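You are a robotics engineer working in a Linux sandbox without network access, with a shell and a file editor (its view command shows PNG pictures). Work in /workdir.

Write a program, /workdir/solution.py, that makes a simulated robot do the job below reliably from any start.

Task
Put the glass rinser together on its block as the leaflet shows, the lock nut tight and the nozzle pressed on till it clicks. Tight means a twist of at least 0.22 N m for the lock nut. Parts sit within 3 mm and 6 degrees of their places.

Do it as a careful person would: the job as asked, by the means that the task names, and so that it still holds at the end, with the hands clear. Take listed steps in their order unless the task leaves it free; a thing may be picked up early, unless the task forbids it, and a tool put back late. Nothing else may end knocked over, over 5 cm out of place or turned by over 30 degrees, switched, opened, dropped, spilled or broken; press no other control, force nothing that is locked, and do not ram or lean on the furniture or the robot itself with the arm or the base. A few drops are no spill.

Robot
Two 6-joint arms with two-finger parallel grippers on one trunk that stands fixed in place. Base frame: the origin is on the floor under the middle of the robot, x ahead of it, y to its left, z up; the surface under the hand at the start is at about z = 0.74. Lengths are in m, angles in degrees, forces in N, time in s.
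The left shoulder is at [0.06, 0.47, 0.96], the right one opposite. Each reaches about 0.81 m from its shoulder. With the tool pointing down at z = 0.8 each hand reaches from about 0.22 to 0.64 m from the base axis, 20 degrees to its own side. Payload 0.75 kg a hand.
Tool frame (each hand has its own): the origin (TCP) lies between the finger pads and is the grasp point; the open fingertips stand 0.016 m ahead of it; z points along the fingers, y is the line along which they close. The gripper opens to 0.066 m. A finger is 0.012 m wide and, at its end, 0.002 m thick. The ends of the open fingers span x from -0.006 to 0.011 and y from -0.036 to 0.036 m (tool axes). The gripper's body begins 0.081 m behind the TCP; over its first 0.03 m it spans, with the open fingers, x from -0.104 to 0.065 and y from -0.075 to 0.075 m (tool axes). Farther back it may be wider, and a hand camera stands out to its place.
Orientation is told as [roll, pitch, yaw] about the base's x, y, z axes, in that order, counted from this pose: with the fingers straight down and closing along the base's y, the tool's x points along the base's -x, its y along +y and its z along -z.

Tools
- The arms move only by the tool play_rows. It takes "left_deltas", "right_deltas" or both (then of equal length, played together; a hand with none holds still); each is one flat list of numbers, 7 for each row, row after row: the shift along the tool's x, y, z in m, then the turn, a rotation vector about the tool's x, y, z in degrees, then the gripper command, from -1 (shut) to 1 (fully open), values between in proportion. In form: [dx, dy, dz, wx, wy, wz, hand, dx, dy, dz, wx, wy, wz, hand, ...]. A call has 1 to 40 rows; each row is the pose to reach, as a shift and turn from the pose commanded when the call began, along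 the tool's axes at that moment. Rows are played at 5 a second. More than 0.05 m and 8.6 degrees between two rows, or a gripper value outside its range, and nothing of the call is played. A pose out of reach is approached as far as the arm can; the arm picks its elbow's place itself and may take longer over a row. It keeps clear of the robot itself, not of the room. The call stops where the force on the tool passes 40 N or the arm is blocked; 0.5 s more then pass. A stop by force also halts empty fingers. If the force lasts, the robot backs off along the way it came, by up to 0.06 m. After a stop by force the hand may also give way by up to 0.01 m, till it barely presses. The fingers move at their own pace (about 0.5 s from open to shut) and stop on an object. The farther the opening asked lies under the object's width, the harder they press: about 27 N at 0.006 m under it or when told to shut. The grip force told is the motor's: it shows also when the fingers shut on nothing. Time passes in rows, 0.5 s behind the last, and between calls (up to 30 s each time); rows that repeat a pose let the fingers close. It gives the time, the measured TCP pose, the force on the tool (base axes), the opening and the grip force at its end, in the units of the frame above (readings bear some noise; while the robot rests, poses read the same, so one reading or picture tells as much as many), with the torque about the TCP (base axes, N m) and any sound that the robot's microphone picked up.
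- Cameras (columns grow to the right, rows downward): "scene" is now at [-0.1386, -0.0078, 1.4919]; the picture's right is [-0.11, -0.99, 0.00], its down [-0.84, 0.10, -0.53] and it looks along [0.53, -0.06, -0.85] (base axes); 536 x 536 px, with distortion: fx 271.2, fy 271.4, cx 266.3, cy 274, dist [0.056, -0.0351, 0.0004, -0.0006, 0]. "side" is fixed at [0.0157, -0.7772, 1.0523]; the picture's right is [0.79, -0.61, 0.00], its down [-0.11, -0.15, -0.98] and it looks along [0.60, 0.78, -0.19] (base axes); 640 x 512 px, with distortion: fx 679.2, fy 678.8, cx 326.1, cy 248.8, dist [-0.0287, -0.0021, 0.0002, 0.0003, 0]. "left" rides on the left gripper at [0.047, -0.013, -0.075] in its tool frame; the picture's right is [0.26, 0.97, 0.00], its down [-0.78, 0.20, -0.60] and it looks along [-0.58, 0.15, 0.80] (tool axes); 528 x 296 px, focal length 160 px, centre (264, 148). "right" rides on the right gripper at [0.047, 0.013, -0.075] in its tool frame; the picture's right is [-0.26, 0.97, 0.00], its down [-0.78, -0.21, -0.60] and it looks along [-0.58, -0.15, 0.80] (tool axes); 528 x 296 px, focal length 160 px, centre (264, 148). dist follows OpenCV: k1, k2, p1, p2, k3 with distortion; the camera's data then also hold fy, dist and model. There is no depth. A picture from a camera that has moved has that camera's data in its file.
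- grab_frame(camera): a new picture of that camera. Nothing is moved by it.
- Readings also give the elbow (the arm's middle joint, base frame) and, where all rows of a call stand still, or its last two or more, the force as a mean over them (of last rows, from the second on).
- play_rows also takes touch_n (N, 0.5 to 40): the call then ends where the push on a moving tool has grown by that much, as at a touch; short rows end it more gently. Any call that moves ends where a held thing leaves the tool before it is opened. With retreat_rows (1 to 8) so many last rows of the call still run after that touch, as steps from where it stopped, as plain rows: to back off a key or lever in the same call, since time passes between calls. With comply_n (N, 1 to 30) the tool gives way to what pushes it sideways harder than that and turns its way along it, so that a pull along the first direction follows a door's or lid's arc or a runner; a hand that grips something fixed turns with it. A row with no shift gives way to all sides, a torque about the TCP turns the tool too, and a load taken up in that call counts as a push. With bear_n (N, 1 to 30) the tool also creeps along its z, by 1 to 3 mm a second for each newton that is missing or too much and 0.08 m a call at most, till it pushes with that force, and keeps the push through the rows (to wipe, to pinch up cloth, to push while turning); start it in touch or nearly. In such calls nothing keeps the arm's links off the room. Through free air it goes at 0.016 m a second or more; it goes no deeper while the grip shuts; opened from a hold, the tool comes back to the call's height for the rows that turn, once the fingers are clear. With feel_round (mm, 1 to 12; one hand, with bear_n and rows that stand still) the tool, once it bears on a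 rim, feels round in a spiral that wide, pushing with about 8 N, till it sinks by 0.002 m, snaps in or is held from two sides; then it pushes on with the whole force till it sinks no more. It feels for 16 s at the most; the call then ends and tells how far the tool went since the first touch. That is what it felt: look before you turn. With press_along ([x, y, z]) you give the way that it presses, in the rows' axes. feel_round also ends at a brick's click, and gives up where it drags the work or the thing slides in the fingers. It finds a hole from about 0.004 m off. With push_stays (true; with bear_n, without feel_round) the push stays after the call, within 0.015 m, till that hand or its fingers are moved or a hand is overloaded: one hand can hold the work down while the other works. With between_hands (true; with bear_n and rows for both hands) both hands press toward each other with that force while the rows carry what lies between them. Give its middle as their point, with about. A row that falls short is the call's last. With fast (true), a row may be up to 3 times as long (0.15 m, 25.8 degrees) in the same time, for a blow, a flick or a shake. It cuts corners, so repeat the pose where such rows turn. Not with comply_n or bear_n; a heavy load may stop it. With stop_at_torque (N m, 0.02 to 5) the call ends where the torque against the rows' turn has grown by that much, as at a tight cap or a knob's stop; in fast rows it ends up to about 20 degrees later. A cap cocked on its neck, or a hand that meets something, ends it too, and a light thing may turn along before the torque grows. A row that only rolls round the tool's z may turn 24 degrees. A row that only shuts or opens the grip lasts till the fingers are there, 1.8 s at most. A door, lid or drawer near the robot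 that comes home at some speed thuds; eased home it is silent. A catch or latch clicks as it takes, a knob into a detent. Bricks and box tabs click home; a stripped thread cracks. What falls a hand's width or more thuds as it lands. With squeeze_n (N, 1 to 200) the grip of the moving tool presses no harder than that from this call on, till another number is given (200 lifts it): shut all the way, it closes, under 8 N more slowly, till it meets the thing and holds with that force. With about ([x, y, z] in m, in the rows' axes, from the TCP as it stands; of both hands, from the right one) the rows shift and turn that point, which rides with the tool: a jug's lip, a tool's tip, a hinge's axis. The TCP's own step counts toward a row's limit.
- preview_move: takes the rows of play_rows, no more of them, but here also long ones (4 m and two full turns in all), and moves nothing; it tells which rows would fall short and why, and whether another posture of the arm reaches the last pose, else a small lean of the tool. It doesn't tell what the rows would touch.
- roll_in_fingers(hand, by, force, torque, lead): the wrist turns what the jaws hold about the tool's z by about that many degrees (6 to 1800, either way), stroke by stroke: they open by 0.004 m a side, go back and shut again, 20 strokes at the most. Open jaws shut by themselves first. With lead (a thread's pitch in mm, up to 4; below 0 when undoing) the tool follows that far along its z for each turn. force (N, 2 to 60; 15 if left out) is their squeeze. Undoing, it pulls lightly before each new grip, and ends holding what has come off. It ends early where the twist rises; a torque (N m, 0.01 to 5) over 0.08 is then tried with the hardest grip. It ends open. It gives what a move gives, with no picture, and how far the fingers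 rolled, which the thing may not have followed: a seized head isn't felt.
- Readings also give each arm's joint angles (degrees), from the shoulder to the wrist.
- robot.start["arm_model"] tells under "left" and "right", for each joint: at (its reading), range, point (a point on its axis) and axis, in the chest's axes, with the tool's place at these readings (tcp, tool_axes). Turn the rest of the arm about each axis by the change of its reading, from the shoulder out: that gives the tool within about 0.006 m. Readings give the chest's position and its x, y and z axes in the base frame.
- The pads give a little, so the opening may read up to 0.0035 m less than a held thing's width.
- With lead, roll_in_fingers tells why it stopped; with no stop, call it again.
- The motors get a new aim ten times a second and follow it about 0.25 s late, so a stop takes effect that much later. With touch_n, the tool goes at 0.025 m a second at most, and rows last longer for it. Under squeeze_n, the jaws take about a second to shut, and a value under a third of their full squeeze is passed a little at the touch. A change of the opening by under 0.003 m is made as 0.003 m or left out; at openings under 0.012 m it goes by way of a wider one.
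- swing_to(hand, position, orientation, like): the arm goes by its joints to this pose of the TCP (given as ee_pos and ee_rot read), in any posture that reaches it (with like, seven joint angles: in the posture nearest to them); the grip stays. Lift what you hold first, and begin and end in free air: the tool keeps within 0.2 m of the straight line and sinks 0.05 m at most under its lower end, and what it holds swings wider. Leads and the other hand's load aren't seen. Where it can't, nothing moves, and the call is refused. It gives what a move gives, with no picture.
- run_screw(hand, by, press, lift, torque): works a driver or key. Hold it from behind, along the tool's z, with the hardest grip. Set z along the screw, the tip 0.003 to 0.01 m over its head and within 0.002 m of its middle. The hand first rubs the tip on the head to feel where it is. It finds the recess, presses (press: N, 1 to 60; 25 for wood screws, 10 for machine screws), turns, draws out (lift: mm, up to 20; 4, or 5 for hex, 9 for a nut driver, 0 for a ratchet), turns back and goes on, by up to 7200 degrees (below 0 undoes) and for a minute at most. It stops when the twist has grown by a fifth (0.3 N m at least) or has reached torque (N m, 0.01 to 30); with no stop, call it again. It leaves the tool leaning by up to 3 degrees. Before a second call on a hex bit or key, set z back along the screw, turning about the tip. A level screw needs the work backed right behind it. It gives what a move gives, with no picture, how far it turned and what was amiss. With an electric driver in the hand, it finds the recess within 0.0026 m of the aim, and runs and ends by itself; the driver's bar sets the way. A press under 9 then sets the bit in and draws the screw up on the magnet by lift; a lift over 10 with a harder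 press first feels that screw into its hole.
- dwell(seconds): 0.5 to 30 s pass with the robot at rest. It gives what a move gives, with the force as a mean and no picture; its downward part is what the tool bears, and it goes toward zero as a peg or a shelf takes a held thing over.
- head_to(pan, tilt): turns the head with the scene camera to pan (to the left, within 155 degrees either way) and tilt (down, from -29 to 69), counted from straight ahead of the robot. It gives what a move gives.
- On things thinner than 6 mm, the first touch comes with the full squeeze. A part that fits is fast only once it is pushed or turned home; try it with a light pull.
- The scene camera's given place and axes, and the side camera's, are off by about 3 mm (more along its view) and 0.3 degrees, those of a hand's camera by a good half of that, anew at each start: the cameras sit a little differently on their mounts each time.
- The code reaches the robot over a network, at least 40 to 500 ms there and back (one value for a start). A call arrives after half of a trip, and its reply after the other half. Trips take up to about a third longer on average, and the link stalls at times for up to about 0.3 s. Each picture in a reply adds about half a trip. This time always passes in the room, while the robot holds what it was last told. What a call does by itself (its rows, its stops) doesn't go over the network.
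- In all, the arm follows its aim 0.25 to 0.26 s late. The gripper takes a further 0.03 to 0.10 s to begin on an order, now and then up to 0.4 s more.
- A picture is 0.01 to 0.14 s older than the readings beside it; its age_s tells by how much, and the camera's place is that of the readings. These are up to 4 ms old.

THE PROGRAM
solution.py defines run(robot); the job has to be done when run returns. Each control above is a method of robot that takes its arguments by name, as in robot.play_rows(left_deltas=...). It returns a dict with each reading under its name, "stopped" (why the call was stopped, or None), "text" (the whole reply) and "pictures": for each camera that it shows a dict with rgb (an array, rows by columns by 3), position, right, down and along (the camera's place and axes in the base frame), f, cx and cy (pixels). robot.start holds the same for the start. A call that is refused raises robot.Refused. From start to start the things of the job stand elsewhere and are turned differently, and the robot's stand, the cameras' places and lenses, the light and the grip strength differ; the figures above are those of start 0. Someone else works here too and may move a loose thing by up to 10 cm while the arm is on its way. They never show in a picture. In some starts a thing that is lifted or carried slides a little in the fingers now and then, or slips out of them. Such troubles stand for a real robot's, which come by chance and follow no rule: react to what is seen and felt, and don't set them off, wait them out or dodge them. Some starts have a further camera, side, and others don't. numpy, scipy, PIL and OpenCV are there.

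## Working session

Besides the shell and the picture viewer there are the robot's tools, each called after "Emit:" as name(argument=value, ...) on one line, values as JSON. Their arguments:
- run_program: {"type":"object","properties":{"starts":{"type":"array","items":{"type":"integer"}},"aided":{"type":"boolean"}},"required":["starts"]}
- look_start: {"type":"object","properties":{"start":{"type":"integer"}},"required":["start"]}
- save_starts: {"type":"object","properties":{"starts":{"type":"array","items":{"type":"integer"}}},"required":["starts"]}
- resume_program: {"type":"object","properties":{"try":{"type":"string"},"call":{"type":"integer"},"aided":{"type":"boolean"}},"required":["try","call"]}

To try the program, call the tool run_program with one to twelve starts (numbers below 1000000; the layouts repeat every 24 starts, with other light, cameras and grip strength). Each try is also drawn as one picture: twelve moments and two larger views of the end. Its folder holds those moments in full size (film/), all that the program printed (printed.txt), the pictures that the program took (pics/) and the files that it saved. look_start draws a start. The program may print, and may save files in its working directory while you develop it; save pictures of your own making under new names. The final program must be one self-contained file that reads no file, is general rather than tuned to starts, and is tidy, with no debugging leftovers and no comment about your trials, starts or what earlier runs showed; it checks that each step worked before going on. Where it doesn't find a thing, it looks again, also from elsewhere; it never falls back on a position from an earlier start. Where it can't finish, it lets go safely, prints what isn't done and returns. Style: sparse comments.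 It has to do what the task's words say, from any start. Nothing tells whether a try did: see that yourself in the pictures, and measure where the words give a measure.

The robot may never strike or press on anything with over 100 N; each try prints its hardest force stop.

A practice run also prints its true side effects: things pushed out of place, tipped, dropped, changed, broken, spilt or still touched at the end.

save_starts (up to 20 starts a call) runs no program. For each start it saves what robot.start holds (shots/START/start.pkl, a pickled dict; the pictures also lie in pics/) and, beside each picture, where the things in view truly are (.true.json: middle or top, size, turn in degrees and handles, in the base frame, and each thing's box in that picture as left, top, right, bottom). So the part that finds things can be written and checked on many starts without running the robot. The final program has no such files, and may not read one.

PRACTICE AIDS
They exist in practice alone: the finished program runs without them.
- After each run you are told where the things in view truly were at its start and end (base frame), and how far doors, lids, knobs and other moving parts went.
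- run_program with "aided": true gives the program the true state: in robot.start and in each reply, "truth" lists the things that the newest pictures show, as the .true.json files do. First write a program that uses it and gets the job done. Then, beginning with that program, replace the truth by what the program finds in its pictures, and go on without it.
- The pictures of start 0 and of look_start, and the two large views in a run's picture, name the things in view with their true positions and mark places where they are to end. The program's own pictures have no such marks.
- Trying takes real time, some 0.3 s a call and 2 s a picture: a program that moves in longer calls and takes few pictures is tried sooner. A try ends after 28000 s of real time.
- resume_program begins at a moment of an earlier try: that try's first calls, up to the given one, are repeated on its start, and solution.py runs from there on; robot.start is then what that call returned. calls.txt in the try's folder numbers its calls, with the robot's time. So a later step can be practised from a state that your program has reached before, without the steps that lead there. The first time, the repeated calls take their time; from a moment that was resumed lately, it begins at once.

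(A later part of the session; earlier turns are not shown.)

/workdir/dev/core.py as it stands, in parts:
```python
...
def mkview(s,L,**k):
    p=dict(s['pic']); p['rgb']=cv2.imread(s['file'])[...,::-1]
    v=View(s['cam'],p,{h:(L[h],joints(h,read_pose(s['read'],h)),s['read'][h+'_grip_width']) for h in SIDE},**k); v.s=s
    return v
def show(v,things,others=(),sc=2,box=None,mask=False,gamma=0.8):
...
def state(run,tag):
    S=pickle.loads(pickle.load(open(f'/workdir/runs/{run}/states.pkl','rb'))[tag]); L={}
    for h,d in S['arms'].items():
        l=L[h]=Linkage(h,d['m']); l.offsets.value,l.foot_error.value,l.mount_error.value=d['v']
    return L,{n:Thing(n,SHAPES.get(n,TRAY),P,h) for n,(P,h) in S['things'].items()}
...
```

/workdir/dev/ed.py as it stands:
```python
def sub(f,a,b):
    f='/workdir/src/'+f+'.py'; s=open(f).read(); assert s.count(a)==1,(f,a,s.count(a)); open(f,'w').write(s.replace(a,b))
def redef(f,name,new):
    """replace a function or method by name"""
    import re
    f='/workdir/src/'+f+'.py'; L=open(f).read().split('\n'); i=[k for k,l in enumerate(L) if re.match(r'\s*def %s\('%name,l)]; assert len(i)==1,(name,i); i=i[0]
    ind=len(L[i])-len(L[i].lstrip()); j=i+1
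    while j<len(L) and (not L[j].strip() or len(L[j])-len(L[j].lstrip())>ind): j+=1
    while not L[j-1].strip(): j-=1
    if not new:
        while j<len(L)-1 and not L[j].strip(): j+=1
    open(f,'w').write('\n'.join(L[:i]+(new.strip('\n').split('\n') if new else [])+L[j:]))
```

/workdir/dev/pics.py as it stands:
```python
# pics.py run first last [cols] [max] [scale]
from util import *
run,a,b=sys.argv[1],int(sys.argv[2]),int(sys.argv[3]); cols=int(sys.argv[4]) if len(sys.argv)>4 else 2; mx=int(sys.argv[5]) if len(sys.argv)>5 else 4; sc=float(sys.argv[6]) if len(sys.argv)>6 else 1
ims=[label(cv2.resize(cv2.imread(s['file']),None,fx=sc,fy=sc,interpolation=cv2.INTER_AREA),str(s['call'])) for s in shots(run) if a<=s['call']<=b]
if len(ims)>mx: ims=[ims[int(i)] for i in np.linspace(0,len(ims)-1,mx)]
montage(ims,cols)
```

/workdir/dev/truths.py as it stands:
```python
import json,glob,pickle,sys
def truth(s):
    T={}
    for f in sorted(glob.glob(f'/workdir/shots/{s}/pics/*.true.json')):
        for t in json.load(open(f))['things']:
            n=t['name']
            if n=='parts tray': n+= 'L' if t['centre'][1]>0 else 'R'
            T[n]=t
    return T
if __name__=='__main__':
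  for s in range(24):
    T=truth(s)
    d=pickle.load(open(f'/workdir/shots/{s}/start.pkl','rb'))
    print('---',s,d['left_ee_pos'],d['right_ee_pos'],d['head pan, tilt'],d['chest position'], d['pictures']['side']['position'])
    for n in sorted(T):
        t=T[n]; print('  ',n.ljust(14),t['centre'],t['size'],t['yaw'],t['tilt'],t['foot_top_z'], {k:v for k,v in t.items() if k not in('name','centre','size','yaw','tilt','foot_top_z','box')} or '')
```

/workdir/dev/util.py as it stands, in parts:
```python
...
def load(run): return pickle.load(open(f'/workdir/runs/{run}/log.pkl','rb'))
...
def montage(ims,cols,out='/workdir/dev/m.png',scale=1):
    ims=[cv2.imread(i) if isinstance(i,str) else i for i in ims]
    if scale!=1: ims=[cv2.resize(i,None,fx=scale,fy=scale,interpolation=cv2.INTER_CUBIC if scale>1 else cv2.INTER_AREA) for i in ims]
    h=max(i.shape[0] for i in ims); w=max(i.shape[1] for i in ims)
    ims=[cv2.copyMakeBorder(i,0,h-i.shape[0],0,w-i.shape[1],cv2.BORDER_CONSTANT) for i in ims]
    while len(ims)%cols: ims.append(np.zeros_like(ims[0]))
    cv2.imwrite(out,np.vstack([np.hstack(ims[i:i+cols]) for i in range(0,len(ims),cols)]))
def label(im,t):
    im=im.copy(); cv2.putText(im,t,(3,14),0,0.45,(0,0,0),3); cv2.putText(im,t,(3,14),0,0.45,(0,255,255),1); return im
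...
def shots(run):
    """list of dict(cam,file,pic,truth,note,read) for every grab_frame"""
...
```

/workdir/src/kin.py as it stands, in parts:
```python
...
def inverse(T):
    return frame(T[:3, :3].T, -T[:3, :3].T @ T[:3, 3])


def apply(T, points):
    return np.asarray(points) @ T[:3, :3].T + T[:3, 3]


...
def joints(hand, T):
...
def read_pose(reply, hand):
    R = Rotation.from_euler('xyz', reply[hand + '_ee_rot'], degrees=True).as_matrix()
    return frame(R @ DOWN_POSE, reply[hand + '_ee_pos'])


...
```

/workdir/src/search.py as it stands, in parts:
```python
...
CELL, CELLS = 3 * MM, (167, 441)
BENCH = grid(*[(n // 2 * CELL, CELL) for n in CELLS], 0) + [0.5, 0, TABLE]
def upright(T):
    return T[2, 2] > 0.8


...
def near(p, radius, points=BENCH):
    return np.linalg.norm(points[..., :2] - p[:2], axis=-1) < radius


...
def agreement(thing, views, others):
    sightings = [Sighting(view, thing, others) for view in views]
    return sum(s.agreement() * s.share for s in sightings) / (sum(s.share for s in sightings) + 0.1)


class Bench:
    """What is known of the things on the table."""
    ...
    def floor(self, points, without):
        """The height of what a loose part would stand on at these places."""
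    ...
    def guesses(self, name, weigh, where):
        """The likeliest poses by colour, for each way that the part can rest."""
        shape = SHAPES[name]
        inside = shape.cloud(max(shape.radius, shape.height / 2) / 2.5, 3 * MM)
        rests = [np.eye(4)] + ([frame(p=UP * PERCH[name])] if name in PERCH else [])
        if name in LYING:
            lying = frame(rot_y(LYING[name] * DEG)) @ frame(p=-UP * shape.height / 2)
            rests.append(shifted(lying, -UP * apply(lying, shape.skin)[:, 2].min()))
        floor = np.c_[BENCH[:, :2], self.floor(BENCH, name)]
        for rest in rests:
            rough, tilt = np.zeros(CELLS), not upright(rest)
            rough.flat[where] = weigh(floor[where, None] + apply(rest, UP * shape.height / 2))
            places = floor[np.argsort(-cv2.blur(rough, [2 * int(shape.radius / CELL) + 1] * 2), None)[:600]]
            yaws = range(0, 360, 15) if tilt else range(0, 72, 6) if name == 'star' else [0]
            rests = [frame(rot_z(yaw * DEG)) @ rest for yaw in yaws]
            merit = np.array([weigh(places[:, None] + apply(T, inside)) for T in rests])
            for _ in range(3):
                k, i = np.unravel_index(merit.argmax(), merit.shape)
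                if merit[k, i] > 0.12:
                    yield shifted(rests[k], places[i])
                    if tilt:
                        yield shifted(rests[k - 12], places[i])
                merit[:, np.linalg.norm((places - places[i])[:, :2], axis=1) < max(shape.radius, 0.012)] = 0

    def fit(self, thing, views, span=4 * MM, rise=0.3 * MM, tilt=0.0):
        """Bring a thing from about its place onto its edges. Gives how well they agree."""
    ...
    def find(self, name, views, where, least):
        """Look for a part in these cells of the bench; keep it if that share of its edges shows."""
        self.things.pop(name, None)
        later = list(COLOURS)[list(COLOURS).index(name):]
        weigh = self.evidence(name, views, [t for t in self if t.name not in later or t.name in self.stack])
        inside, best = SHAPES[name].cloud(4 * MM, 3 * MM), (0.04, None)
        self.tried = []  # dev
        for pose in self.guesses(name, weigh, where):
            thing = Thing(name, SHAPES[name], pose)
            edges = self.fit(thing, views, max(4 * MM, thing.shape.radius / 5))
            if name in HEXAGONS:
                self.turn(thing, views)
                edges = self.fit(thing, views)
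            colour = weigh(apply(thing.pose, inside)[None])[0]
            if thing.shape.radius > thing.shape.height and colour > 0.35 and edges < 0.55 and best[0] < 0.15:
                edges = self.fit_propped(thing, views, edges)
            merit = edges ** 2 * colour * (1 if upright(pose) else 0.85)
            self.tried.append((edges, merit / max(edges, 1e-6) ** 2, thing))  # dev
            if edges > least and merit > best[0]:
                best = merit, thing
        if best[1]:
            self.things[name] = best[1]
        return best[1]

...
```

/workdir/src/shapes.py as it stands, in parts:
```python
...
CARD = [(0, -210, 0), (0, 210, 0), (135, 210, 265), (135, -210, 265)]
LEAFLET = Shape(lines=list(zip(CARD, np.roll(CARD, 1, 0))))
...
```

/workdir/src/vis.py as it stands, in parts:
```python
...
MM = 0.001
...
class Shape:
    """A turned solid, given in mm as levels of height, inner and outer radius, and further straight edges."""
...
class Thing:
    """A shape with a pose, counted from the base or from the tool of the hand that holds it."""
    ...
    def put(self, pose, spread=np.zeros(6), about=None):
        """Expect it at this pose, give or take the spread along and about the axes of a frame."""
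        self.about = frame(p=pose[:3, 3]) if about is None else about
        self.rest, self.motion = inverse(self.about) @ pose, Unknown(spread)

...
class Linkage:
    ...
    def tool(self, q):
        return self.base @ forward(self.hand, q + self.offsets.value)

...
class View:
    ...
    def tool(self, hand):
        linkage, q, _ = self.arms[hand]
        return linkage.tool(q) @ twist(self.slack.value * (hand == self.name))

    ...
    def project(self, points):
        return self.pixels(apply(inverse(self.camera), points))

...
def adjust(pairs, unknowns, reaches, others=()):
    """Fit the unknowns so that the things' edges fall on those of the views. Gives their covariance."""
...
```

```bash
cd /workdir; for s in 109 111 112 113 114 115 120 121 122 123 124 125; do echo "== $s"; awk '/STATE nozzle_held/{f=1} f' runs/051_start$s/dev.txt | grep "^  down\|^  press" | sed 's/ y-*[0-9.]*>/>/g; s/  */ /g' | cut -c1-170 | head -9; done
```

```text
== 109
 down 6 short 3.451 [0.4 0.2 4.1] [-1.7, -2.7, 4.9] <nozzle [344, 9, 863] [850, 875] t1> <plunger [343, 7, 827] [799, 854] t5>
 press 12.5 [-1. -1.6 -2.1] [0.7, 2.5, 11.6] <nozzle [342, 3, 856] [843, 868] t2> <plunger [342, 4, 827] [799, 854] t2> <boot [342, 5, 827] [819, 835] t0>
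== 111
 down 6 short 4.942 [0.8 0.9 5.1] [-1.0, -0.4, 4.0] <nozzle [339, 4, 864] [851, 876] t1> <plunger [337, 2, 827] [799, 854] t6>
 down 6 short 4.845 [0.6 1. 4.9] [-0.3, 0.0, 5.6] <nozzle [339, 6, 864] [851, 876] t1> <plunger [337, 3, 827] [799, 855] t7>
 down 6 short 3.964 [0.2 0.8 4.3] [-0.3, 1.7, 6.9] <nozzle [340, 4, 863] [850, 875] t1> <plunger [337, 3, 827] [799, 855] t7>
 down 6 short 4.326 [1.2 1.4 4.8] [0.3, 0.2, 4.5] <nozzle [338, 4, 863] [851, 876] t3> <plunger [336, 3, 827] [799, 854] t6>
 down 6 short 4.244 [1. 1. 4.5] [0.5, 2.2, 5.1] <nozzle [339, 2, 863] [851, 876] t2> <plunger [337, 2, 827] [799, 854] t6>
 down 6 short 4.305 [1.3 1.9 4.5] [-1.1, -0.8, 4.7] <nozzle [339, 4, 863] [851, 876] t2> <plunger [337, 3, 827] [799, 854] t6>
 down 6 short 3.704 [1.1 1.8 3.9] [1.3, 4.2, 6.2] <nozzle [337, 5, 863] [850, 875] t2> <plunger [336, 3, 827] [799, 854] t6>
 press 12.5 [ 0.6 -1. -4.1] [1.9, 3.9, 12.3] <nozzle [334, 0, 855] [843, 868] t1> <plunger [335, 1, 826] [799, 853] t1> <boot [335, 1, 827] [819, 835] t0>
== 112
 down 6 short 2.677 [0.6 1.6 2.8] [2.2, 4.2, 8.3] <nozzle [346, 6, 861] [848, 874] t2> <plunger [344, 7, 827] [799, 854] t5>
 press 12.5 [-0.1 -2. -5.2] [-0.4, -2.7, 12.8] <nozzle [340, 4, 854] [841, 866] t2> <plunger [341, 5, 824] [797, 852] t4> <boot [342, 6, 827] [818, 835] t2>
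== 113
 down 6 short 3.145 [0.7 1. 3.9] [-0.3, 1.3, 5.0] <nozzle [343, 1, 862] [849, 874] t2> <plunger [344, 0, 827] [799, 854] t3>
 press 12.5 [-1.5 -0.2 -2. ] [1.2, 2.5, 12.1] <nozzle [342, -1, 855] [843, 868] t2> <plunger [343, -1, 826] [799, 854] t2> <boot [344, 0, 827] [819, 835] t0>
== 114
 down 6 short 4.254 [1.3 1.8 4.6] [0.6, 0.2, 4.6] <nozzle [339, 1, 863] [851, 876] t2> <plunger [341, 1, 827] [799, 854] t3>
 down 6 short 3.822 [1.4 1.5 4.2] [0.9, 2.3, 5.4] <nozzle [340, 3, 863] [850, 875] t1> <plunger [341, 1, 827] [799, 854] t4>
 down 6 short 4.693 [1.3 2.1 4.7] [0.6, 1.4, 5.4] <nozzle [341, 2, 863] [851, 876] t1> <plunger [342, 1, 826] [799, 854] t2>
 down 6 short 3.304 [1.7 1. 3.2] [1.1, 1.0, 6.8] <nozzle [338, 0, 863] [850, 875] t2> <plunger [340, 0, 827] [799, 854] t4>
 press 12.5 [-0.7 -0.2 -3.1] [0.7, 1.6, 10.2] <nozzle [340, 0, 856] [843, 868] t1> <plunger [340, 0, 826] [799, 854] t1> <boot [341, 0, 827] [819, 835] t0>
== 115
 down 6 short 4.224 [0.9 1.5 4.2] [-1.2, 0.3, 5.0] <nozzle [337, 8, 863] [851, 876] t1> <plunger [336, 8, 827] [799, 854] t2>
 down 6 short 2.005 [0.6 0.5 1.8] [1.8, 4.6, 5.5] <nozzle [336, 9, 861] [849, 874] t1> <plunger [336, 8, 826] [799, 854] t2>
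 press 12.5 [-0.1 -0.2 -2.2] [2.3, 3.4, 14.5] <nozzle [334, 8, 856] [843, 868] t1> <plunger [334, 8, 827] [799, 854] t1> <boot [335, 8, 827] [819, 835] t0>
== 120
 down 6 short 4.242 [ 0.3 -0. 5. ] [-1.5, -1.2, 3.4] <nozzle [347, 3, 864] [852, 877] t1> <plunger [344, 3, 827] [799, 854] t6>
 press 12.5 [-0.1 -0.4 -2.8] [0.3, -0.8, 13.3] <nozzle [341, 3, 856] [843, 868] t1> <plunger [341, 3, 826] [799, 853] t0> <boot [342, 3, 827] [819, 835] t0>
== 121
 down 6 short 3.894 [0.9 1.2 4. ] [2.5, 2.6, 5.3] <nozzle [344, 5, 862] [849, 875] t3> <plunger [345, 4, 827] [799, 854] t5>
 down 6 short 4.123 [0.8 0.8 3.9] [0.4, 1.9, 6.2] <nozzle [344, 7, 862] [849, 875] t2> <plunger [345, 4, 827] [799, 854] t6>
 down 6 short 2.844 [0.3 1.6 2.8] [2.8, 4.2, 8.7] <nozzle [345, 6, 861] [849, 874] t2> <plunger [345, 4, 827] [799, 854] t5>
 press 12.5 [-0.9 -1.7 -5.7] [-1.8, -1.2, 10.9] <nozzle [343, 1, 853] [841, 866] t1> <plunger [344, 2, 824] [797, 851] t2> <boot [344, 2, 826] [817, 834] t2>
== 122
 down 6 short 5.198 [0.3 0.6 4.6] [-1.2, 0.1, 4.5] <nozzle [343, 10, 864] [851, 876] t1> <plunger [341, 10, 827] [799, 854] t6>
 down 6 short 5.45 [2.1 2.4 6.4] [2.6, 4.2, 8.6] <nozzle [345, 13, 866] [853, 879] t3> <plunger [340, 11, 827] [799, 854] t5>
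 down 6 short 5.298 [1.5 2.3 5.1] [3.3, 6.0, 8.8] <nozzle [346, 12, 866] [853, 879] t5> <plunger [340, 12, 827] [799, 854] t5>
 down 6 short 2.876 [1. 0.8 3.2] [1.1, 3.3, 5.2] <nozzle [343, 10, 863] [850, 876] t4> <plunger [340, 10, 827] [799, 854] t5>
 press 12.5 [-0.1 -2.1 -4.2] [1.8, 1.2, 9.5] <nozzle [338, 8, 856] [844, 869] t1> <plunger [338, 10, 827] [799, 854] t3> <boot [339, 10, 827] [819, 835] t1>
== 123
 down 6 short 7.693 [1.6 2.5 7.8] [1.0, 2.9, 9.8] <nozzle [344, 8, 866] [853, 879] t3> <plunger [343, 10, 827] [799, 854] t3>
 down 6 short 5.068 [1. 1.3 5.1] [1.5, 2.1, 6.1] <nozzle [343, 9, 863] [851, 876] t2> <plunger [344, 9, 827] [800, 854] t1>
 down 6 short 7.862 [1. 1.9 7.9] [-0.4, -0.5, 7.8] <nozzle [346, 8, 866] [853, 879] t2> <plunger [344, 11, 827] [799, 854] t4>
 down 6 short 7.254 [1.1 2.4 7.2] [-0.2, 3.5, 7.8] <nozzle [342, 9, 865] [853, 878] t3> <plunger [343, 11, 827] [799, 854] t5>
 down 6 short 7.533 [1.4 2.4 7.5] [2.0, 5.0, 11.7] <nozzle [344, 6, 866] [853, 878] t3> <plunger [343, 11, 827] [799, 854] t5>
 down 6 short 7.229 [1.6 2.2 7.3] [0.6, 3.2, 9.5] <nozzle [343, 9, 866] [853, 878] t2> <plunger [343, 11, 827] [799, 854] t5>
 down 6 short 4.123 [1.2 1.2 4.5] [1.4, 2.2, 5.6] <nozzle [341, 8, 863] [850, 876] t5> <plunger [343, 9, 827] [799, 854] t3>
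 down 6 short 2.404 [0.5 1.3 2.4] [2.9, 4.9, 6.5] <nozzle [343, 9, 861] [848, 874] t4> <plunger [343, 9, 826] [799, 854] t1>
 press 12.5 [-0.9 -1.1 -2.4] [1.7, 1.5, 11.7] <nozzle [342, 8, 856] [843, 868] t2> <plunger [343, 8, 826] [799, 854] t2> <boot [343, 9, 827] [819, 835] t0>
== 124
 down 6 short 4.904 [1. 1.1 4.4] [0.8, 2.0, 6.0] <nozzle [346, 13, 863] [850, 875] t1> <plunger [344, 12, 827] [799, 854] t5>
 down 6 short 4.548 [0.4 0.4 4.1] [-0.4, -0.3, 6.3] <nozzle [346, 14, 863] [850, 876] t3> <plunger [344, 12, 827] [799, 854] t6>
 down 6 short 5.372 [2.3 2.9 6.2] [3.2, 4.5, 9.8] <nozzle [350, 15, 865] [852, 879] t8> <plunger [344, 12, 827] [799, 854] t4>
 down 6 short 2.708 [0.8 1.1 2.6] [1.5, 3.7, 4.7] <nozzle [345, 13, 863] [849, 877] t9> <plunger [343, 11, 826] [799, 854] t2>
 press 12.5 [-1.9 -3.4 -4.4] [0.7, 2.0, 12.9] <nozzle [341, 8, 856] [843, 868] t2> <plunger [342, 9, 826] [799, 854] t4> <boot [342, 10, 827] [819, 835] t0>
== 125
 down 6 short 3.952 [0.6 0.9 4.6] [-0.1, -0.8, 4.4] <nozzle [345, 12, 863] [850, 875] t1> <plunger [343, 11, 827] [799, 854] t6>
 down 6 short 3.042 [0.7 0.6 3. ] [0.2, 3.3, 6.4] <nozzle [345, 14, 862] [850, 874] t1> <plunger [343, 12, 827] [799, 855] t7>
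 press 12.5 [-0.6 -0. -1.9] [-0.4, 0.6, 15.3] <nozzle [341, 11, 856] [843, 868] t1> <plunger [341, 10, 826] [799, 854] t1> <boot [342, 10, 827] [819, 835] t0>
```

```bash
cd /workdir; grep -v "settle" runs/051_start120/dev.txt | awk '/STATE spring /{f=1} /STATE spring_held/{f=0} /STATE nozzle /{f=1} /STATE nozzle_held/{f=0} f || /found (nozzle|spring)/' | cut -c1-170 | head -60
```

```text
  found nozzle at [ 469 -324  756] err [-2.3 -1.1 -0.3] tilt 0/0 74,34 63,13L 64,12L
  found spring at [523 303 749] err [-1.3 -0.6  0.1] tilt 0/0 63,81 51,59L 51,59L
STATE spring 124 t 333.1
  found spring at [523 303 749] err [-1.3 -0.6  0. ] tilt 0/0 60,75 48,59 45,56L
  hold cost 0.1663 clear, slant, lean, q5, opening, pad 9.059 0 0 0.04566 24 [ 0. -0. 12.]
  over spring 0 at [458 322 749] err [ 62.  -21.6   0. ] tilt 0/0
MISHAP the spring has been moved
  widest 0.7964 [-0.   0.2 -0. ]
  stack block 0.7964 at [342   3 760] err [-1.4 -1.1 -0.4] tilt 0/0 yawerr -4
  stack body 0.8149 at [342   3 791] err [-1.4 -1.3 -0. ] tilt 0/0 yawerr -4
  found spring at [458 322 749] err [188.1 -40.8  -3. ] tilt 90/0 50,18L 50,18L 40,23L
  hold cost 84.61 clear, slant, lean, q5, opening, pad -1.425 35 55 -53.96 24 [-2.1 -0.  12. ]
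  over spring 0.1887 at [458 322 749] err [186.4 -40.   -3. ] tilt 90/0
MISHAP the spring has been moved
  widest 0.875 [-0.1 -0.1 -0. ]
  stack block 0.875 at [342   3 760] err [-1.5 -1.3 -0.4] tilt 0/0 yawerr -4
  stack body 0.8272 at [342   3 791] err [-1.5 -1.4 -0. ] tilt 0/0 yawerr -4
  NOT found spring <spring [458, 322, 749] [740, 758] t0 y-96.0>
  search [540. 300. 740.]
  found spring at [458 322 749] err [-0.1 -3.7 -0. ] tilt 0/0 50,57 58,40L 58,40L
  found spring at [458 322 749] err [-1.8 -0.4 -0.1] tilt 0/0 70,77 42,48L 40,48L
  hold cost 0.1832 clear, slant, lean, q5, opening, pad 27.4 0 0 -0.5286 24 [ 0.  0. 12.]
  over spring 0.6818 at [458 322 749] err [-1.5 -0.8 -0.1] tilt 0/0
  at spring 0.6061 at [458 322 749] err [-2.  -0.9 -0.1] tilt 0/0
  grip 11.4 7.9
  in hand [-0.8  0.1  0.7  0.1 -2.4 -0. ] 0.6562 at [457 322 774] err [-0.5 -1.5 -0.3] tilt 2/0
STATE nozzle 549 t 1318
  found nozzle at [ 469 -324  756] err [233.7  16.2  -7.6] tilt 90/0 54,48L 53,36 43,43
  hold cost 59.1 clear, slant, lean, q5, opening, pad 1.478 30 60 8.425 29 [-0. -0.  9.]
  over nozzle 0.3497 at [ 469 -324  756] err [236.6  18.4  -7.6] tilt 90/0
  at nozzle 0.2708 at [ 469 -324  756] err [236.7  18.5  -7.6] tilt 90/0
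  grip 0 20.3
MISHAP the nozzle is not in the fingers
  widest 0.7539 [ 0.  -0.2 -0. ]
  stack plunger 0.6909 at [343   3 827] err [-1.5  0.  -0.1] tilt 5/4
  stack dish 0.7543 at [341   4 810] err [-1.3 -1.6 -0. ] tilt 0/0
  stack washer 0.5434 at [342   3 805] err [-1.4 -0.8  0.5] tilt 0/0
  stack nut 0.6189 at [342   3 813] err [-1.3 -0.9 -0. ] tilt 0/0
  stack boot 0.4739 at [343   4 827] err [ 1.3 -0.1 -0. ] tilt 0/0
  stack star 0.7513 at [347   1 839] err [-4.5  5.2  0.2] tilt 3/3
  NOT found nozzle <nozzle [469, -324, 756] [744, 768] t0 y-92.0> 36,28 45,16L 32,22L
  search [ 540. -300.  740.]
  found nozzle at [ 469 -324  756] err [-1.1 -1.6 -0.5] tilt 0/0 56,24 52,16L 46,17L
  found nozzle at [ 469 -324  756] err [235.6  15.9  -7.6] tilt 90/0 73,31L 69,31 62,27L
  hold cost 75.31 clear, slant, lean, q5, opening, pad 2.05 22.27 110 10.78 29 [-1.5  0.1  6.7]
  over nozzle 0.2351 at [ 469 -324  756] err [232.7  13.2  -7.6] tilt 90/0
MISHAP the nozzle has been moved
  widest 0.7412 [ 0.1  0.1 -0. ]
  stack plunger 0.5052 at [343   3 827] err [-2.7 -1.4 -0.1] tilt 7/4
  stack dish 0.7401 at [341   4 810] err [-1.1 -1.6 -0. ] tilt 0/0
  stack washer 0.588 at [342   3 805] err [-1.4 -1.   0.5] tilt 0/0
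  stack nut 0.6147 at [342   3 813] err [-1.2 -0.9 -0. ] tilt 0/0
  stack boot 0.372 at [343   4 827] err [ 5.4 -1.4 -0. ] tilt 0/0
  stack star 0.766 at [347   1 839] err [-4.5  5.3  0.3] tilt 3/3
  NOT found nozzle <nozzle [469, -324, 756] [744, 768] t0 y-92.0> 45,14L 47,12L 38,18L
  found nozzle at [ 469 -324  756] err [252.   19.6  -4.6] tilt 0/0 47,20 43,13L 35,17L
  hold cost 69.59 clear, slant, lean, q5, opening, pad 0.7825 28 28 -9.604 24 [-2.1 -0.8  7.8]
  over nozzle 0.3636 at [ 469 -324  756] err [252.7  20.2  -4.6] tilt 0/0
  at nozzle 0.2766 at [ 469 -324  756] err [253.7  19.1  -4.6] tilt 0/0
  grip 0 20.6
```

```bash
cd /workdir/dev; cat > noz3.py <<'E'
from core import *
for d in sorted(sum([glob.glob('/workdir/runs/0%s_start*'%a) for a in sys.argv[1:]],[])):
    run=os.path.basename(d); st=pickle.load(open(d+'/states.pkl','rb'))
    if 'click' not in st: continue
    K,TH=state(run,'click'); c=pickle.loads(st['click'])['call']; L=pickle.load(open(d+'/log.pkl','rb')); out=[]
    for e in L[c:c+4]:
        r=e[2]
        if 'right_ee_pos' not in r: r=L[c-1][2]
        P=K['right'].tool(joints('right',read_pose(r,'right')))@TH['nozzle'].pose
        out.append('%.1f/%.0fN'%(P[2,3]/MM-848,r['right_contact_force'][2]))
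    print(run,*out)
E
python3 noz3.py 50 51
```

```text
050_start102 3.4/6N 3.4/0N -7.3/13N -8.7/1N
050_start103 4.7/6N 4.3/0N -6.5/14N -6.6/3N
050_start104 4.8/4N 4.6/1N -5.8/9N -6.9/-0N
050_start105 4.4/6N 3.5/1N -7.5/14N -10.7/2N
050_start107 3.8/6N 3.6/-1N -3.9/12N -0.9/-4N
050_start108 5.2/6N 4.8/4N -6.3/16N -5.9/7N
050_start110 4.7/6N 3.5/3N -6.4/15N -6.2/5N
050_start116 4.0/4N 4.4/0N -9.1/10N -8.8/3N
050_start118 7.5/10N 7.0/2N -1.2/17N 0.7/-4N
051_start109 3.2/5N 3.2/1N -6.1/12N -7.0/2N
051_start111 3.6/6N 2.9/1N -8.1/12N -8.4/4N
051_start112 2.4/8N 2.7/1N -9.2/13N -8.6/6N
051_start113 3.1/5N 2.6/1N -6.0/12N -7.9/2N
051_start114 3.2/7N 3.3/1N -7.1/10N -9.1/5N
051_start115 1.9/6N 2.2/-0N -6.2/14N -8.1/4N
051_start120 3.9/3N 4.2/0N -6.8/13N -8.1/1N
051_start121 2.8/9N 3.1/-0N -9.8/11N -9.3/6N
051_start122 2.6/5N 2.7/-1N -8.2/10N -9.5/5N
051_start123 2.2/6N 2.5/2N -6.5/12N -7.9/3N
051_start124 2.6/5N 2.6/0N -8.4/13N -9.4/4N
051_start125 2.9/6N 3.0/-1N -5.9/15N -7.3/2N
```

```bash
cd /workdir/dev; python3 pics.py 051_start120 550 556 3 3 1.2
```

```text
(no output)
```

View /workdir/dev/m.png

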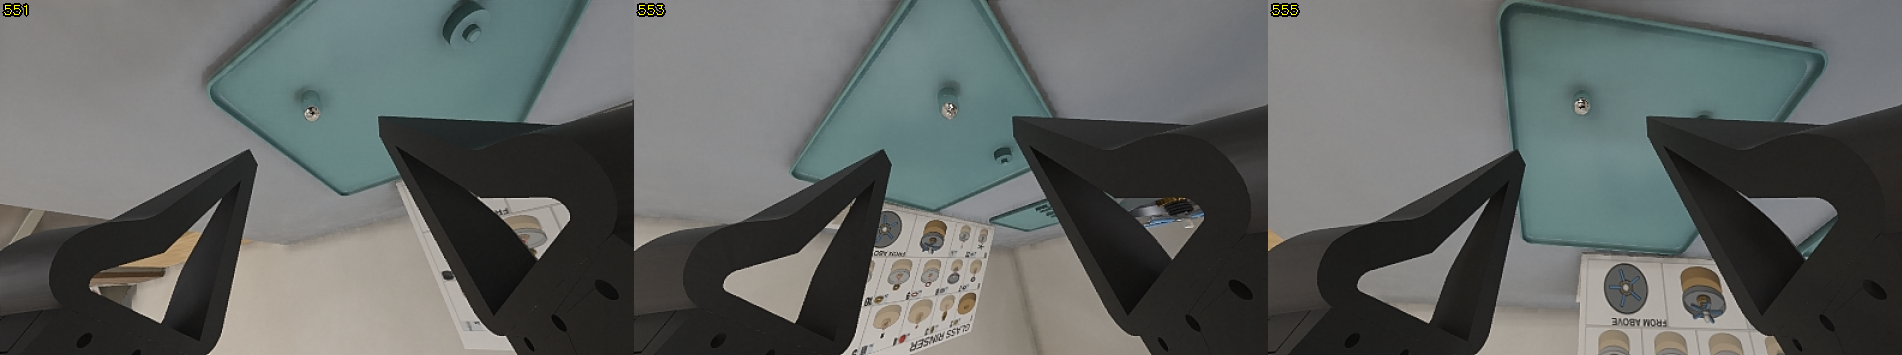

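```bash
cd /workdir/dev; cat > leaf.py <<'E'
from core import *
ims=[]
for d in sorted(glob.glob('/workdir/runs/0%s_start*'%sys.argv[1])):
    run=os.path.basename(d); L,TH=state(run,'bring_the_block_within_reach')
    s=[s for s in shots(run) if s['cam']=='scene'][-1]; v=mkview(s,L); t=Thing('leaflet',LEAFLET,TH['leaflet'].pose)
    im=show(v,[t],sc=1)[:230]
    cv2.polylines(im,[v.project(apply(t.pose,np.array(CARD)*MM)).round().astype(np.int32)],True,(255,0,255),1)
    ims.append(label(im,run[9:]+' %.2f'%agreement(t,[v],[])))
montage(ims,3)
E
python3 leaf.py 51
```

```text
(no output)
```

View /workdir/dev/m.png

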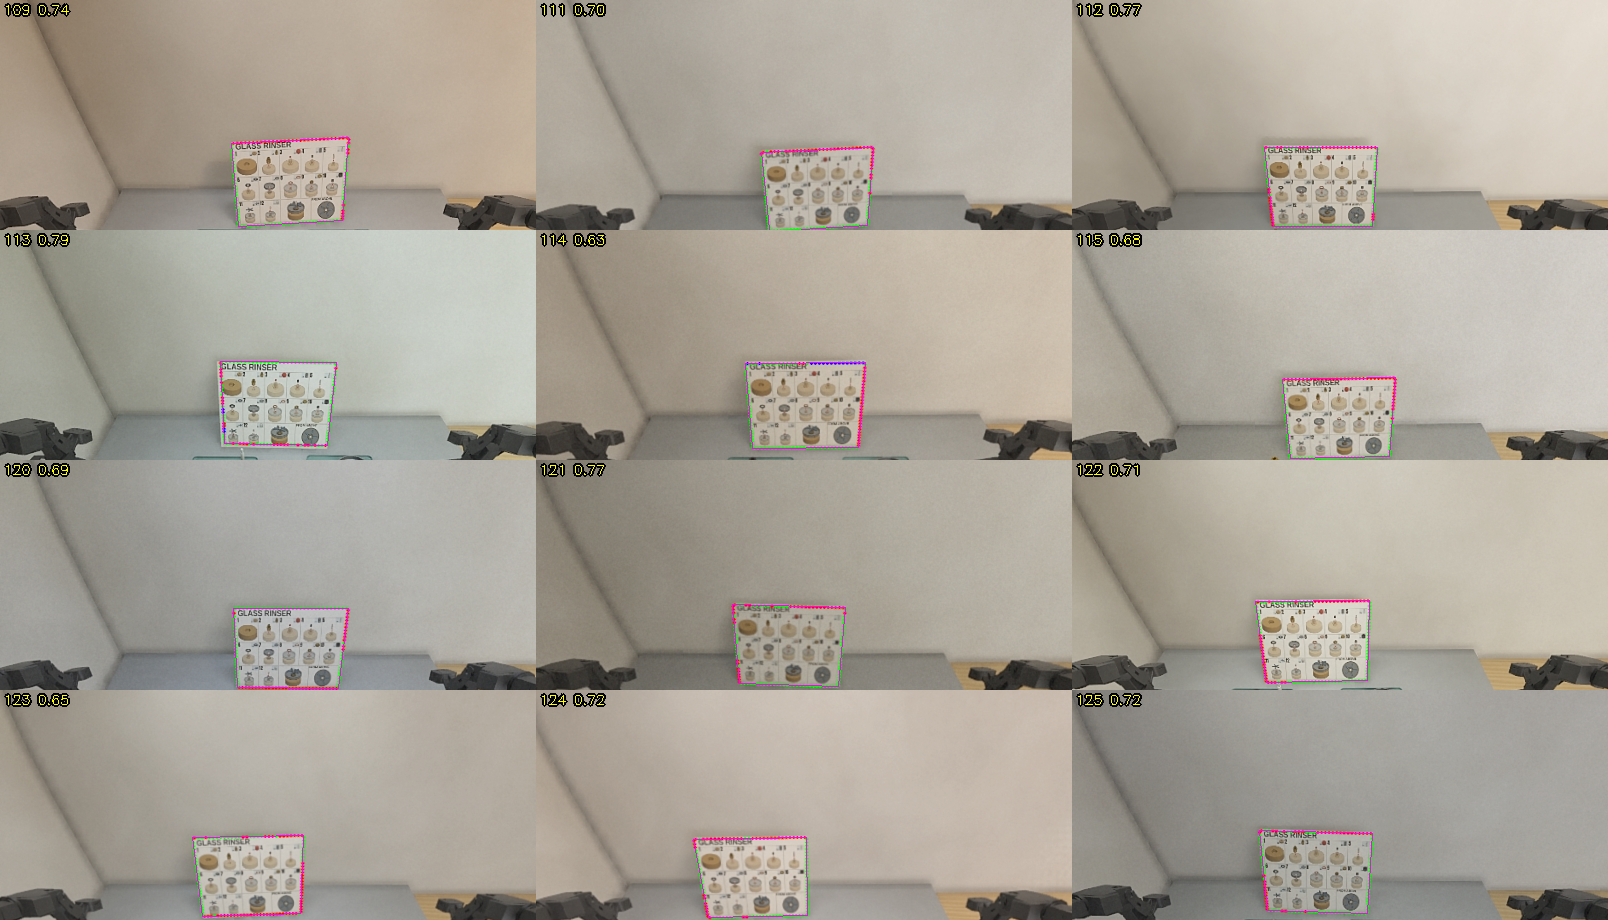

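```bash
cd /workdir/src; python3 - <<'E'
exec(open('../dev/ed.py').read())
sub('search',"""            places = floor[np.argsort(-cv2.blur(rough, [2 * int(shape.radius / CELL) + 1] * 2), None)[:600]]
""","""            rough = cv2.blur(rough, [2 * int(shape.radius / CELL) + 1] * 2)
            places = floor[where][np.argsort(-rough.flat[where])[:600]]
""")
sub('search',"""        self.tried = []  # dev
""","""        self.tried = []  # dev
        behind, beside, _ = apply(inverse(self['leaflet'].pose), BENCH).T
        where = where & ((behind < -0.02) | (abs(beside) > 0.23))
""")
sub('search',"""        for pose in self.guesses(name, weigh, where):""","""        for pose in self.guesses(name, weigh, where) if where.any() else ():""")
E
cd ../dev; cat > insp.py <<'E'
# offline: rerun the first close inspection of a part
from core import *
name=sys.argv[1]
exec(sys.argv[3] if len(sys.argv)>3 else '')
for d in sorted(glob.glob('/workdir/runs/0%s_start*'%sys.argv[2])):
    run=os.path.basename(d); st=pickle.load(open(d+'/states.pkl','rb'))
    if name not in st: continue
    S=pickle.loads(st[name]); L,TH=state(run,name); B=Bench(); B.things=TH; B.whites=S['whites']; B.stack=S['stack']; TH['leaflet'].shape=LEAFLET
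    sh=[s for s in shots(run) if s['note'].get('tag')==name]; V=[mkview(s,L) for s in sh[:5]]; p=TH[name].middle
    V=[v for v in V if np.linalg.norm(np.cross(p-v.tool(v.name)[:3,3],v.tool(v.name)[:3,2]))<.04][:3]
    if not V: continue
    f=B.find(name,V,near(p,.025),.3); a=['%d,%d%s'%(e*100,c*100,'' if upright(t.pose) else 'L') for e,c,t in sorted(B.tried,key=lambda x:-x[0]**2*x[1])[:3]]
    g=B.find(name,V,near(p,.15)&~near(p,.035),.3); b=['%d,%d%s'%(e*100,c*100,'' if upright(t.pose) else 'L') for e,c,t in sorted(B.tried,key=lambda x:-x[0]**2*x[1])[:2]]
    print(run[:3],run[9:],((f.middle-p)/MM).round(1) if f else None,*a,'| else',*b)
E
python3 insp.py nozzle '5[01]'
```

```text
050 102 [-1.2  0.2 -0.1] 51,30 44,22L 40,21L | else
050 103 [0.3 1.3 0.1] 52,38 29,26L 30,22L | else 31,18 29,13L
050 104 [-0.1 -0.7  0.2] 54,40 43,22L 38,26L | else 22,11L 23,8L
050 105 [ 0.2 -0.1  0.2] 69,41 45,28L 50,14L | else
050 107 [-0.6  0.4  0.2] 68,26 45,18L 39,16L | else 31,15 25,17L
050 108 [0.6 1.7 0. ] 55,34 44,24 42,22L | else 39,6L 30,10L
050 110 [0.  0.2 0.1] 78,26 49,19L 45,15L | else 38,17 38,15L
050 116 [ 0.2 -0.6 -0.4] 55,34 47,22L 47,21L | else 31,6L 25,5L
050 118 [-0.2  0.2 -0.1] 65,34 45,14L 28,26L | else 33,11 27,13L
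051 109 [-1.4 -0.1 -0.3] 65,23 47,16L 42,18L | else 26,4L 28,3L
051 111 [ 0.7 -0.3  0.5] 64,40 51,28 49,26L | else
051 112 None 33,32 35,26L 28,29 | else
051 113 [0.3 0.6 0.1] 62,28 48,22L 46,23L | else 33,14L 30,10L
051 114 [ 0.1 -0.2  0.4] 63,38 38,26L 36,23L | else
051 115 [-0.6 -0.2 -0.2] 58,35 35,29 38,24L | else 29,7L 17,8L
051 120 [ 0.4 -0.7 -0. ] 72,27 49,16L 40,22 | else 49,12L 48,11L
051 121 [ 0.4 -0.5 -0.2] 65,34 45,24L 47,20L | else
051 122 [-1.4  0.4 -0.1] 51,32 35,24L 33,19L | else 20,5L 6,3L
051 123 [-0.1  0.1  0.3] 72,34 52,21L 40,20L | else 24,11L 30,5L
051 124 [-0.1 -0.2  0.2] 66,41 45,21L 50,16L | else 20,9L 19,7L
051 125 [ 0.6 -0.7  0.2] 64,39 40,26L 43,19L | else
```

```bash
cd /workdir/dev; cat > nozv.py <<'E'
from core import *
ims=[]
for run in ('051_start112','050_start102','051_start122'):
    L,TH=state(run,'nozzle'); t=TH['nozzle']
    for s in [s for s in shots(run) if s['note'].get('tag')=='nozzle'][:3]:
        v=mkview(s,L); c=v.project(t.middle)
        ims+=[label(show(v,[],sc=5,box=(c,22)),run[9:]),show(v,[t],sc=5,box=(c,22))]
montage(ims,6)
E
python3 nozv.py
```

```text
(no output)
```

View /workdir/dev/m.png

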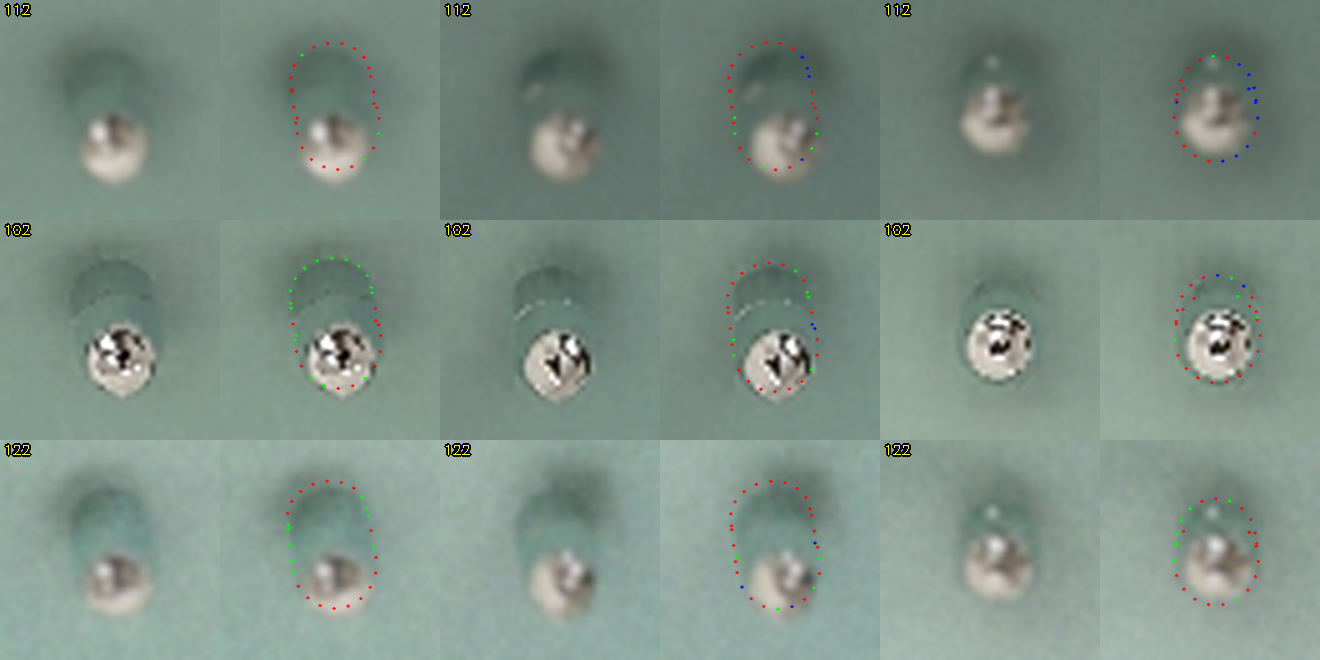

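```bash
cd /workdir/dev; cat > nozf.py <<'E'
from core import *
D=[]
for d in sorted(glob.glob('/workdir/runs/05[01]_start*')):
    run=os.path.basename(d); st=pickle.load(open(d+'/states.pkl','rb'))
    if 'nozzle_held' not in st or run=='051_start120': continue
    L,TH=state(run,'nozzle'); S=shots(run); H=state(run,'nozzle_held')[1]['nozzle']
    D.append((run,TH['nozzle'].pose,[mkview(s,L) for s in S if s['note'].get('tag')=='nozzle'][:3],H.pose,[mkview(s,L) for s in S if s['note'].get('tag')=='nozzle_held'][:2]))
for z in (16.5,17.5,18.5,19.5):
  for r in (5.8,6.3,6.8,7.3):
    sh=Shape([(0,0,1),(23,0,1)],sphere=(z,r),faint=[(0,1),(1,1)]); E=[];F=[];M=[]
    for run,P,V,H,W in D:
        t=Thing('nozzle',sh,P); E.append(Bench().fit(t,V,4*MM,0)); M.append((t.pose-P)[:2,3]/MM); t=Thing('nozzle',sh,H,'right'); t.put(H,[.5*MM,.5*MM,MM,0,0,0]); adjust([(v,t) for v in W],[t.motion],(2,1.5)); F.append(agreement(t,W,[]))
    print(z,r,'loose mean %.2f min %.2f'%(np.mean(E),np.min(E)),np.mean(M,0).round(1),'held %.2f'%np.mean(F))
E
python3 nozf.py
```

```text
16.5 5.8 loose mean 0.60 min 0.43 [1.2 0.5] held 0.45
16.5 6.3 loose mean 0.55 min 0.35 [1.6 0.1] held 0.41
16.5 6.8 loose mean 0.54 min 0.32 [ 1.2 -0.6] held 0.47
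16.5 7.3 loose mean 0.52 min 0.34 [ 0.3 -0.2] held 0.52
17.5 5.8 loose mean 0.65 min 0.46 [1.  0.5] held 0.40
17.5 6.3 loose mean 0.57 min 0.42 [0.8 0. ] held 0.42
17.5 6.8 loose mean 0.54 min 0.40 [ 1.1 -0.4] held 0.58
17.5 7.3 loose mean 0.47 min 0.32 [-0.1 -0.7] held 0.59
18.5 5.8 loose mean 0.68 min 0.48 [0.7 0.1] held 0.48
18.5 6.3 loose mean 0.63 min 0.40 [0.4 0.1] held 0.51
18.5 6.8 loose mean 0.57 min 0.41 [-0. -0.] held 0.58
18.5 7.3 loose mean 0.50 min 0.32 [-0.2 -0.2] held 0.57
19.5 5.8 loose mean 0.74 min 0.56 [ 0.3 -0.1] held 0.55
19.5 6.3 loose mean 0.69 min 0.45 [-0.2 -0. ] held 0.59
19.5 6.8 loose mean 0.58 min 0.35 [-0.7 -0. ] held 0.55
19.5 7.3 loose mean 0.52 min 0.28 [-1.1 -0.2] held 0.50
```

```bash
cd /workdir/dev; sed -i 's/for z in (16.5,17.5,18.5,19.5):/for z in (19.5,20.5,21.5,22.5):/; s/for r in (5.8,6.3,6.8,7.3):/for r in (5.2,5.6,6.0,6.4):/' nozf.py; python3 nozf.py; python3 - <<'E'
import pickle
L=pickle.load(open('/workdir/runs/051_start112/log.pkl','rb'))
print([t for t in L[0][2]['truth'] if t['name']=='spray nozzle'])
E
```

```text
19.5 5.2 loose mean 0.70 min 0.48 [ 0.6 -0.6] held 0.46
19.5 5.6 loose mean 0.73 min 0.54 [ 0.5 -0.2] held 0.49
19.5 6.0 loose mean 0.73 min 0.54 [0.2 0. ] held 0.62
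19.5 6.4 loose mean 0.69 min 0.42 [-0.2 -0. ] held 0.57
20.5 5.2 loose mean 0.71 min 0.54 [ 0.2 -0.8] held 0.62
20.5 5.6 loose mean 0.75 min 0.65 [-0.1 -0.4] held 0.50
20.5 6.0 loose mean 0.78 min 0.62 [-0.2 -0.1] held 0.61
20.5 6.4 loose mean 0.69 min 0.47 [-0.6 -0.1] held 0.53
21.5 5.2 loose mean 0.72 min 0.62 [-0.3 -1. ] held 0.65
21.5 5.6 loose mean 0.74 min 0.56 [-0.5 -0.5] held 0.53
21.5 6.0 loose mean 0.72 min 0.52 [-0.6 -0.2] held 0.56
21.5 6.4 loose mean 0.63 min 0.51 [-0.8 -0.2] held 0.47
22.5 5.2 loose mean 0.64 min 0.56 [-0.8 -1.2] held 0.59
22.5 5.6 loose mean 0.68 min 0.48 [-0.9 -0.5] held 0.51
22.5 6.0 loose mean 0.66 min 0.52 [-1.  -0.3] held 0.47
22.5 6.4 loose mean 0.57 min 0.46 [-0.9 -0.1] held 0.37
[{'name': 'spray nozzle', 'centre': [0.463, -0.235, 0.756], 'size': [0.017, 0.017, 0.024], 'yaw': -90.0, 'tilt': 0, 'foot_top_z': [0.744, 0.768]}]
```

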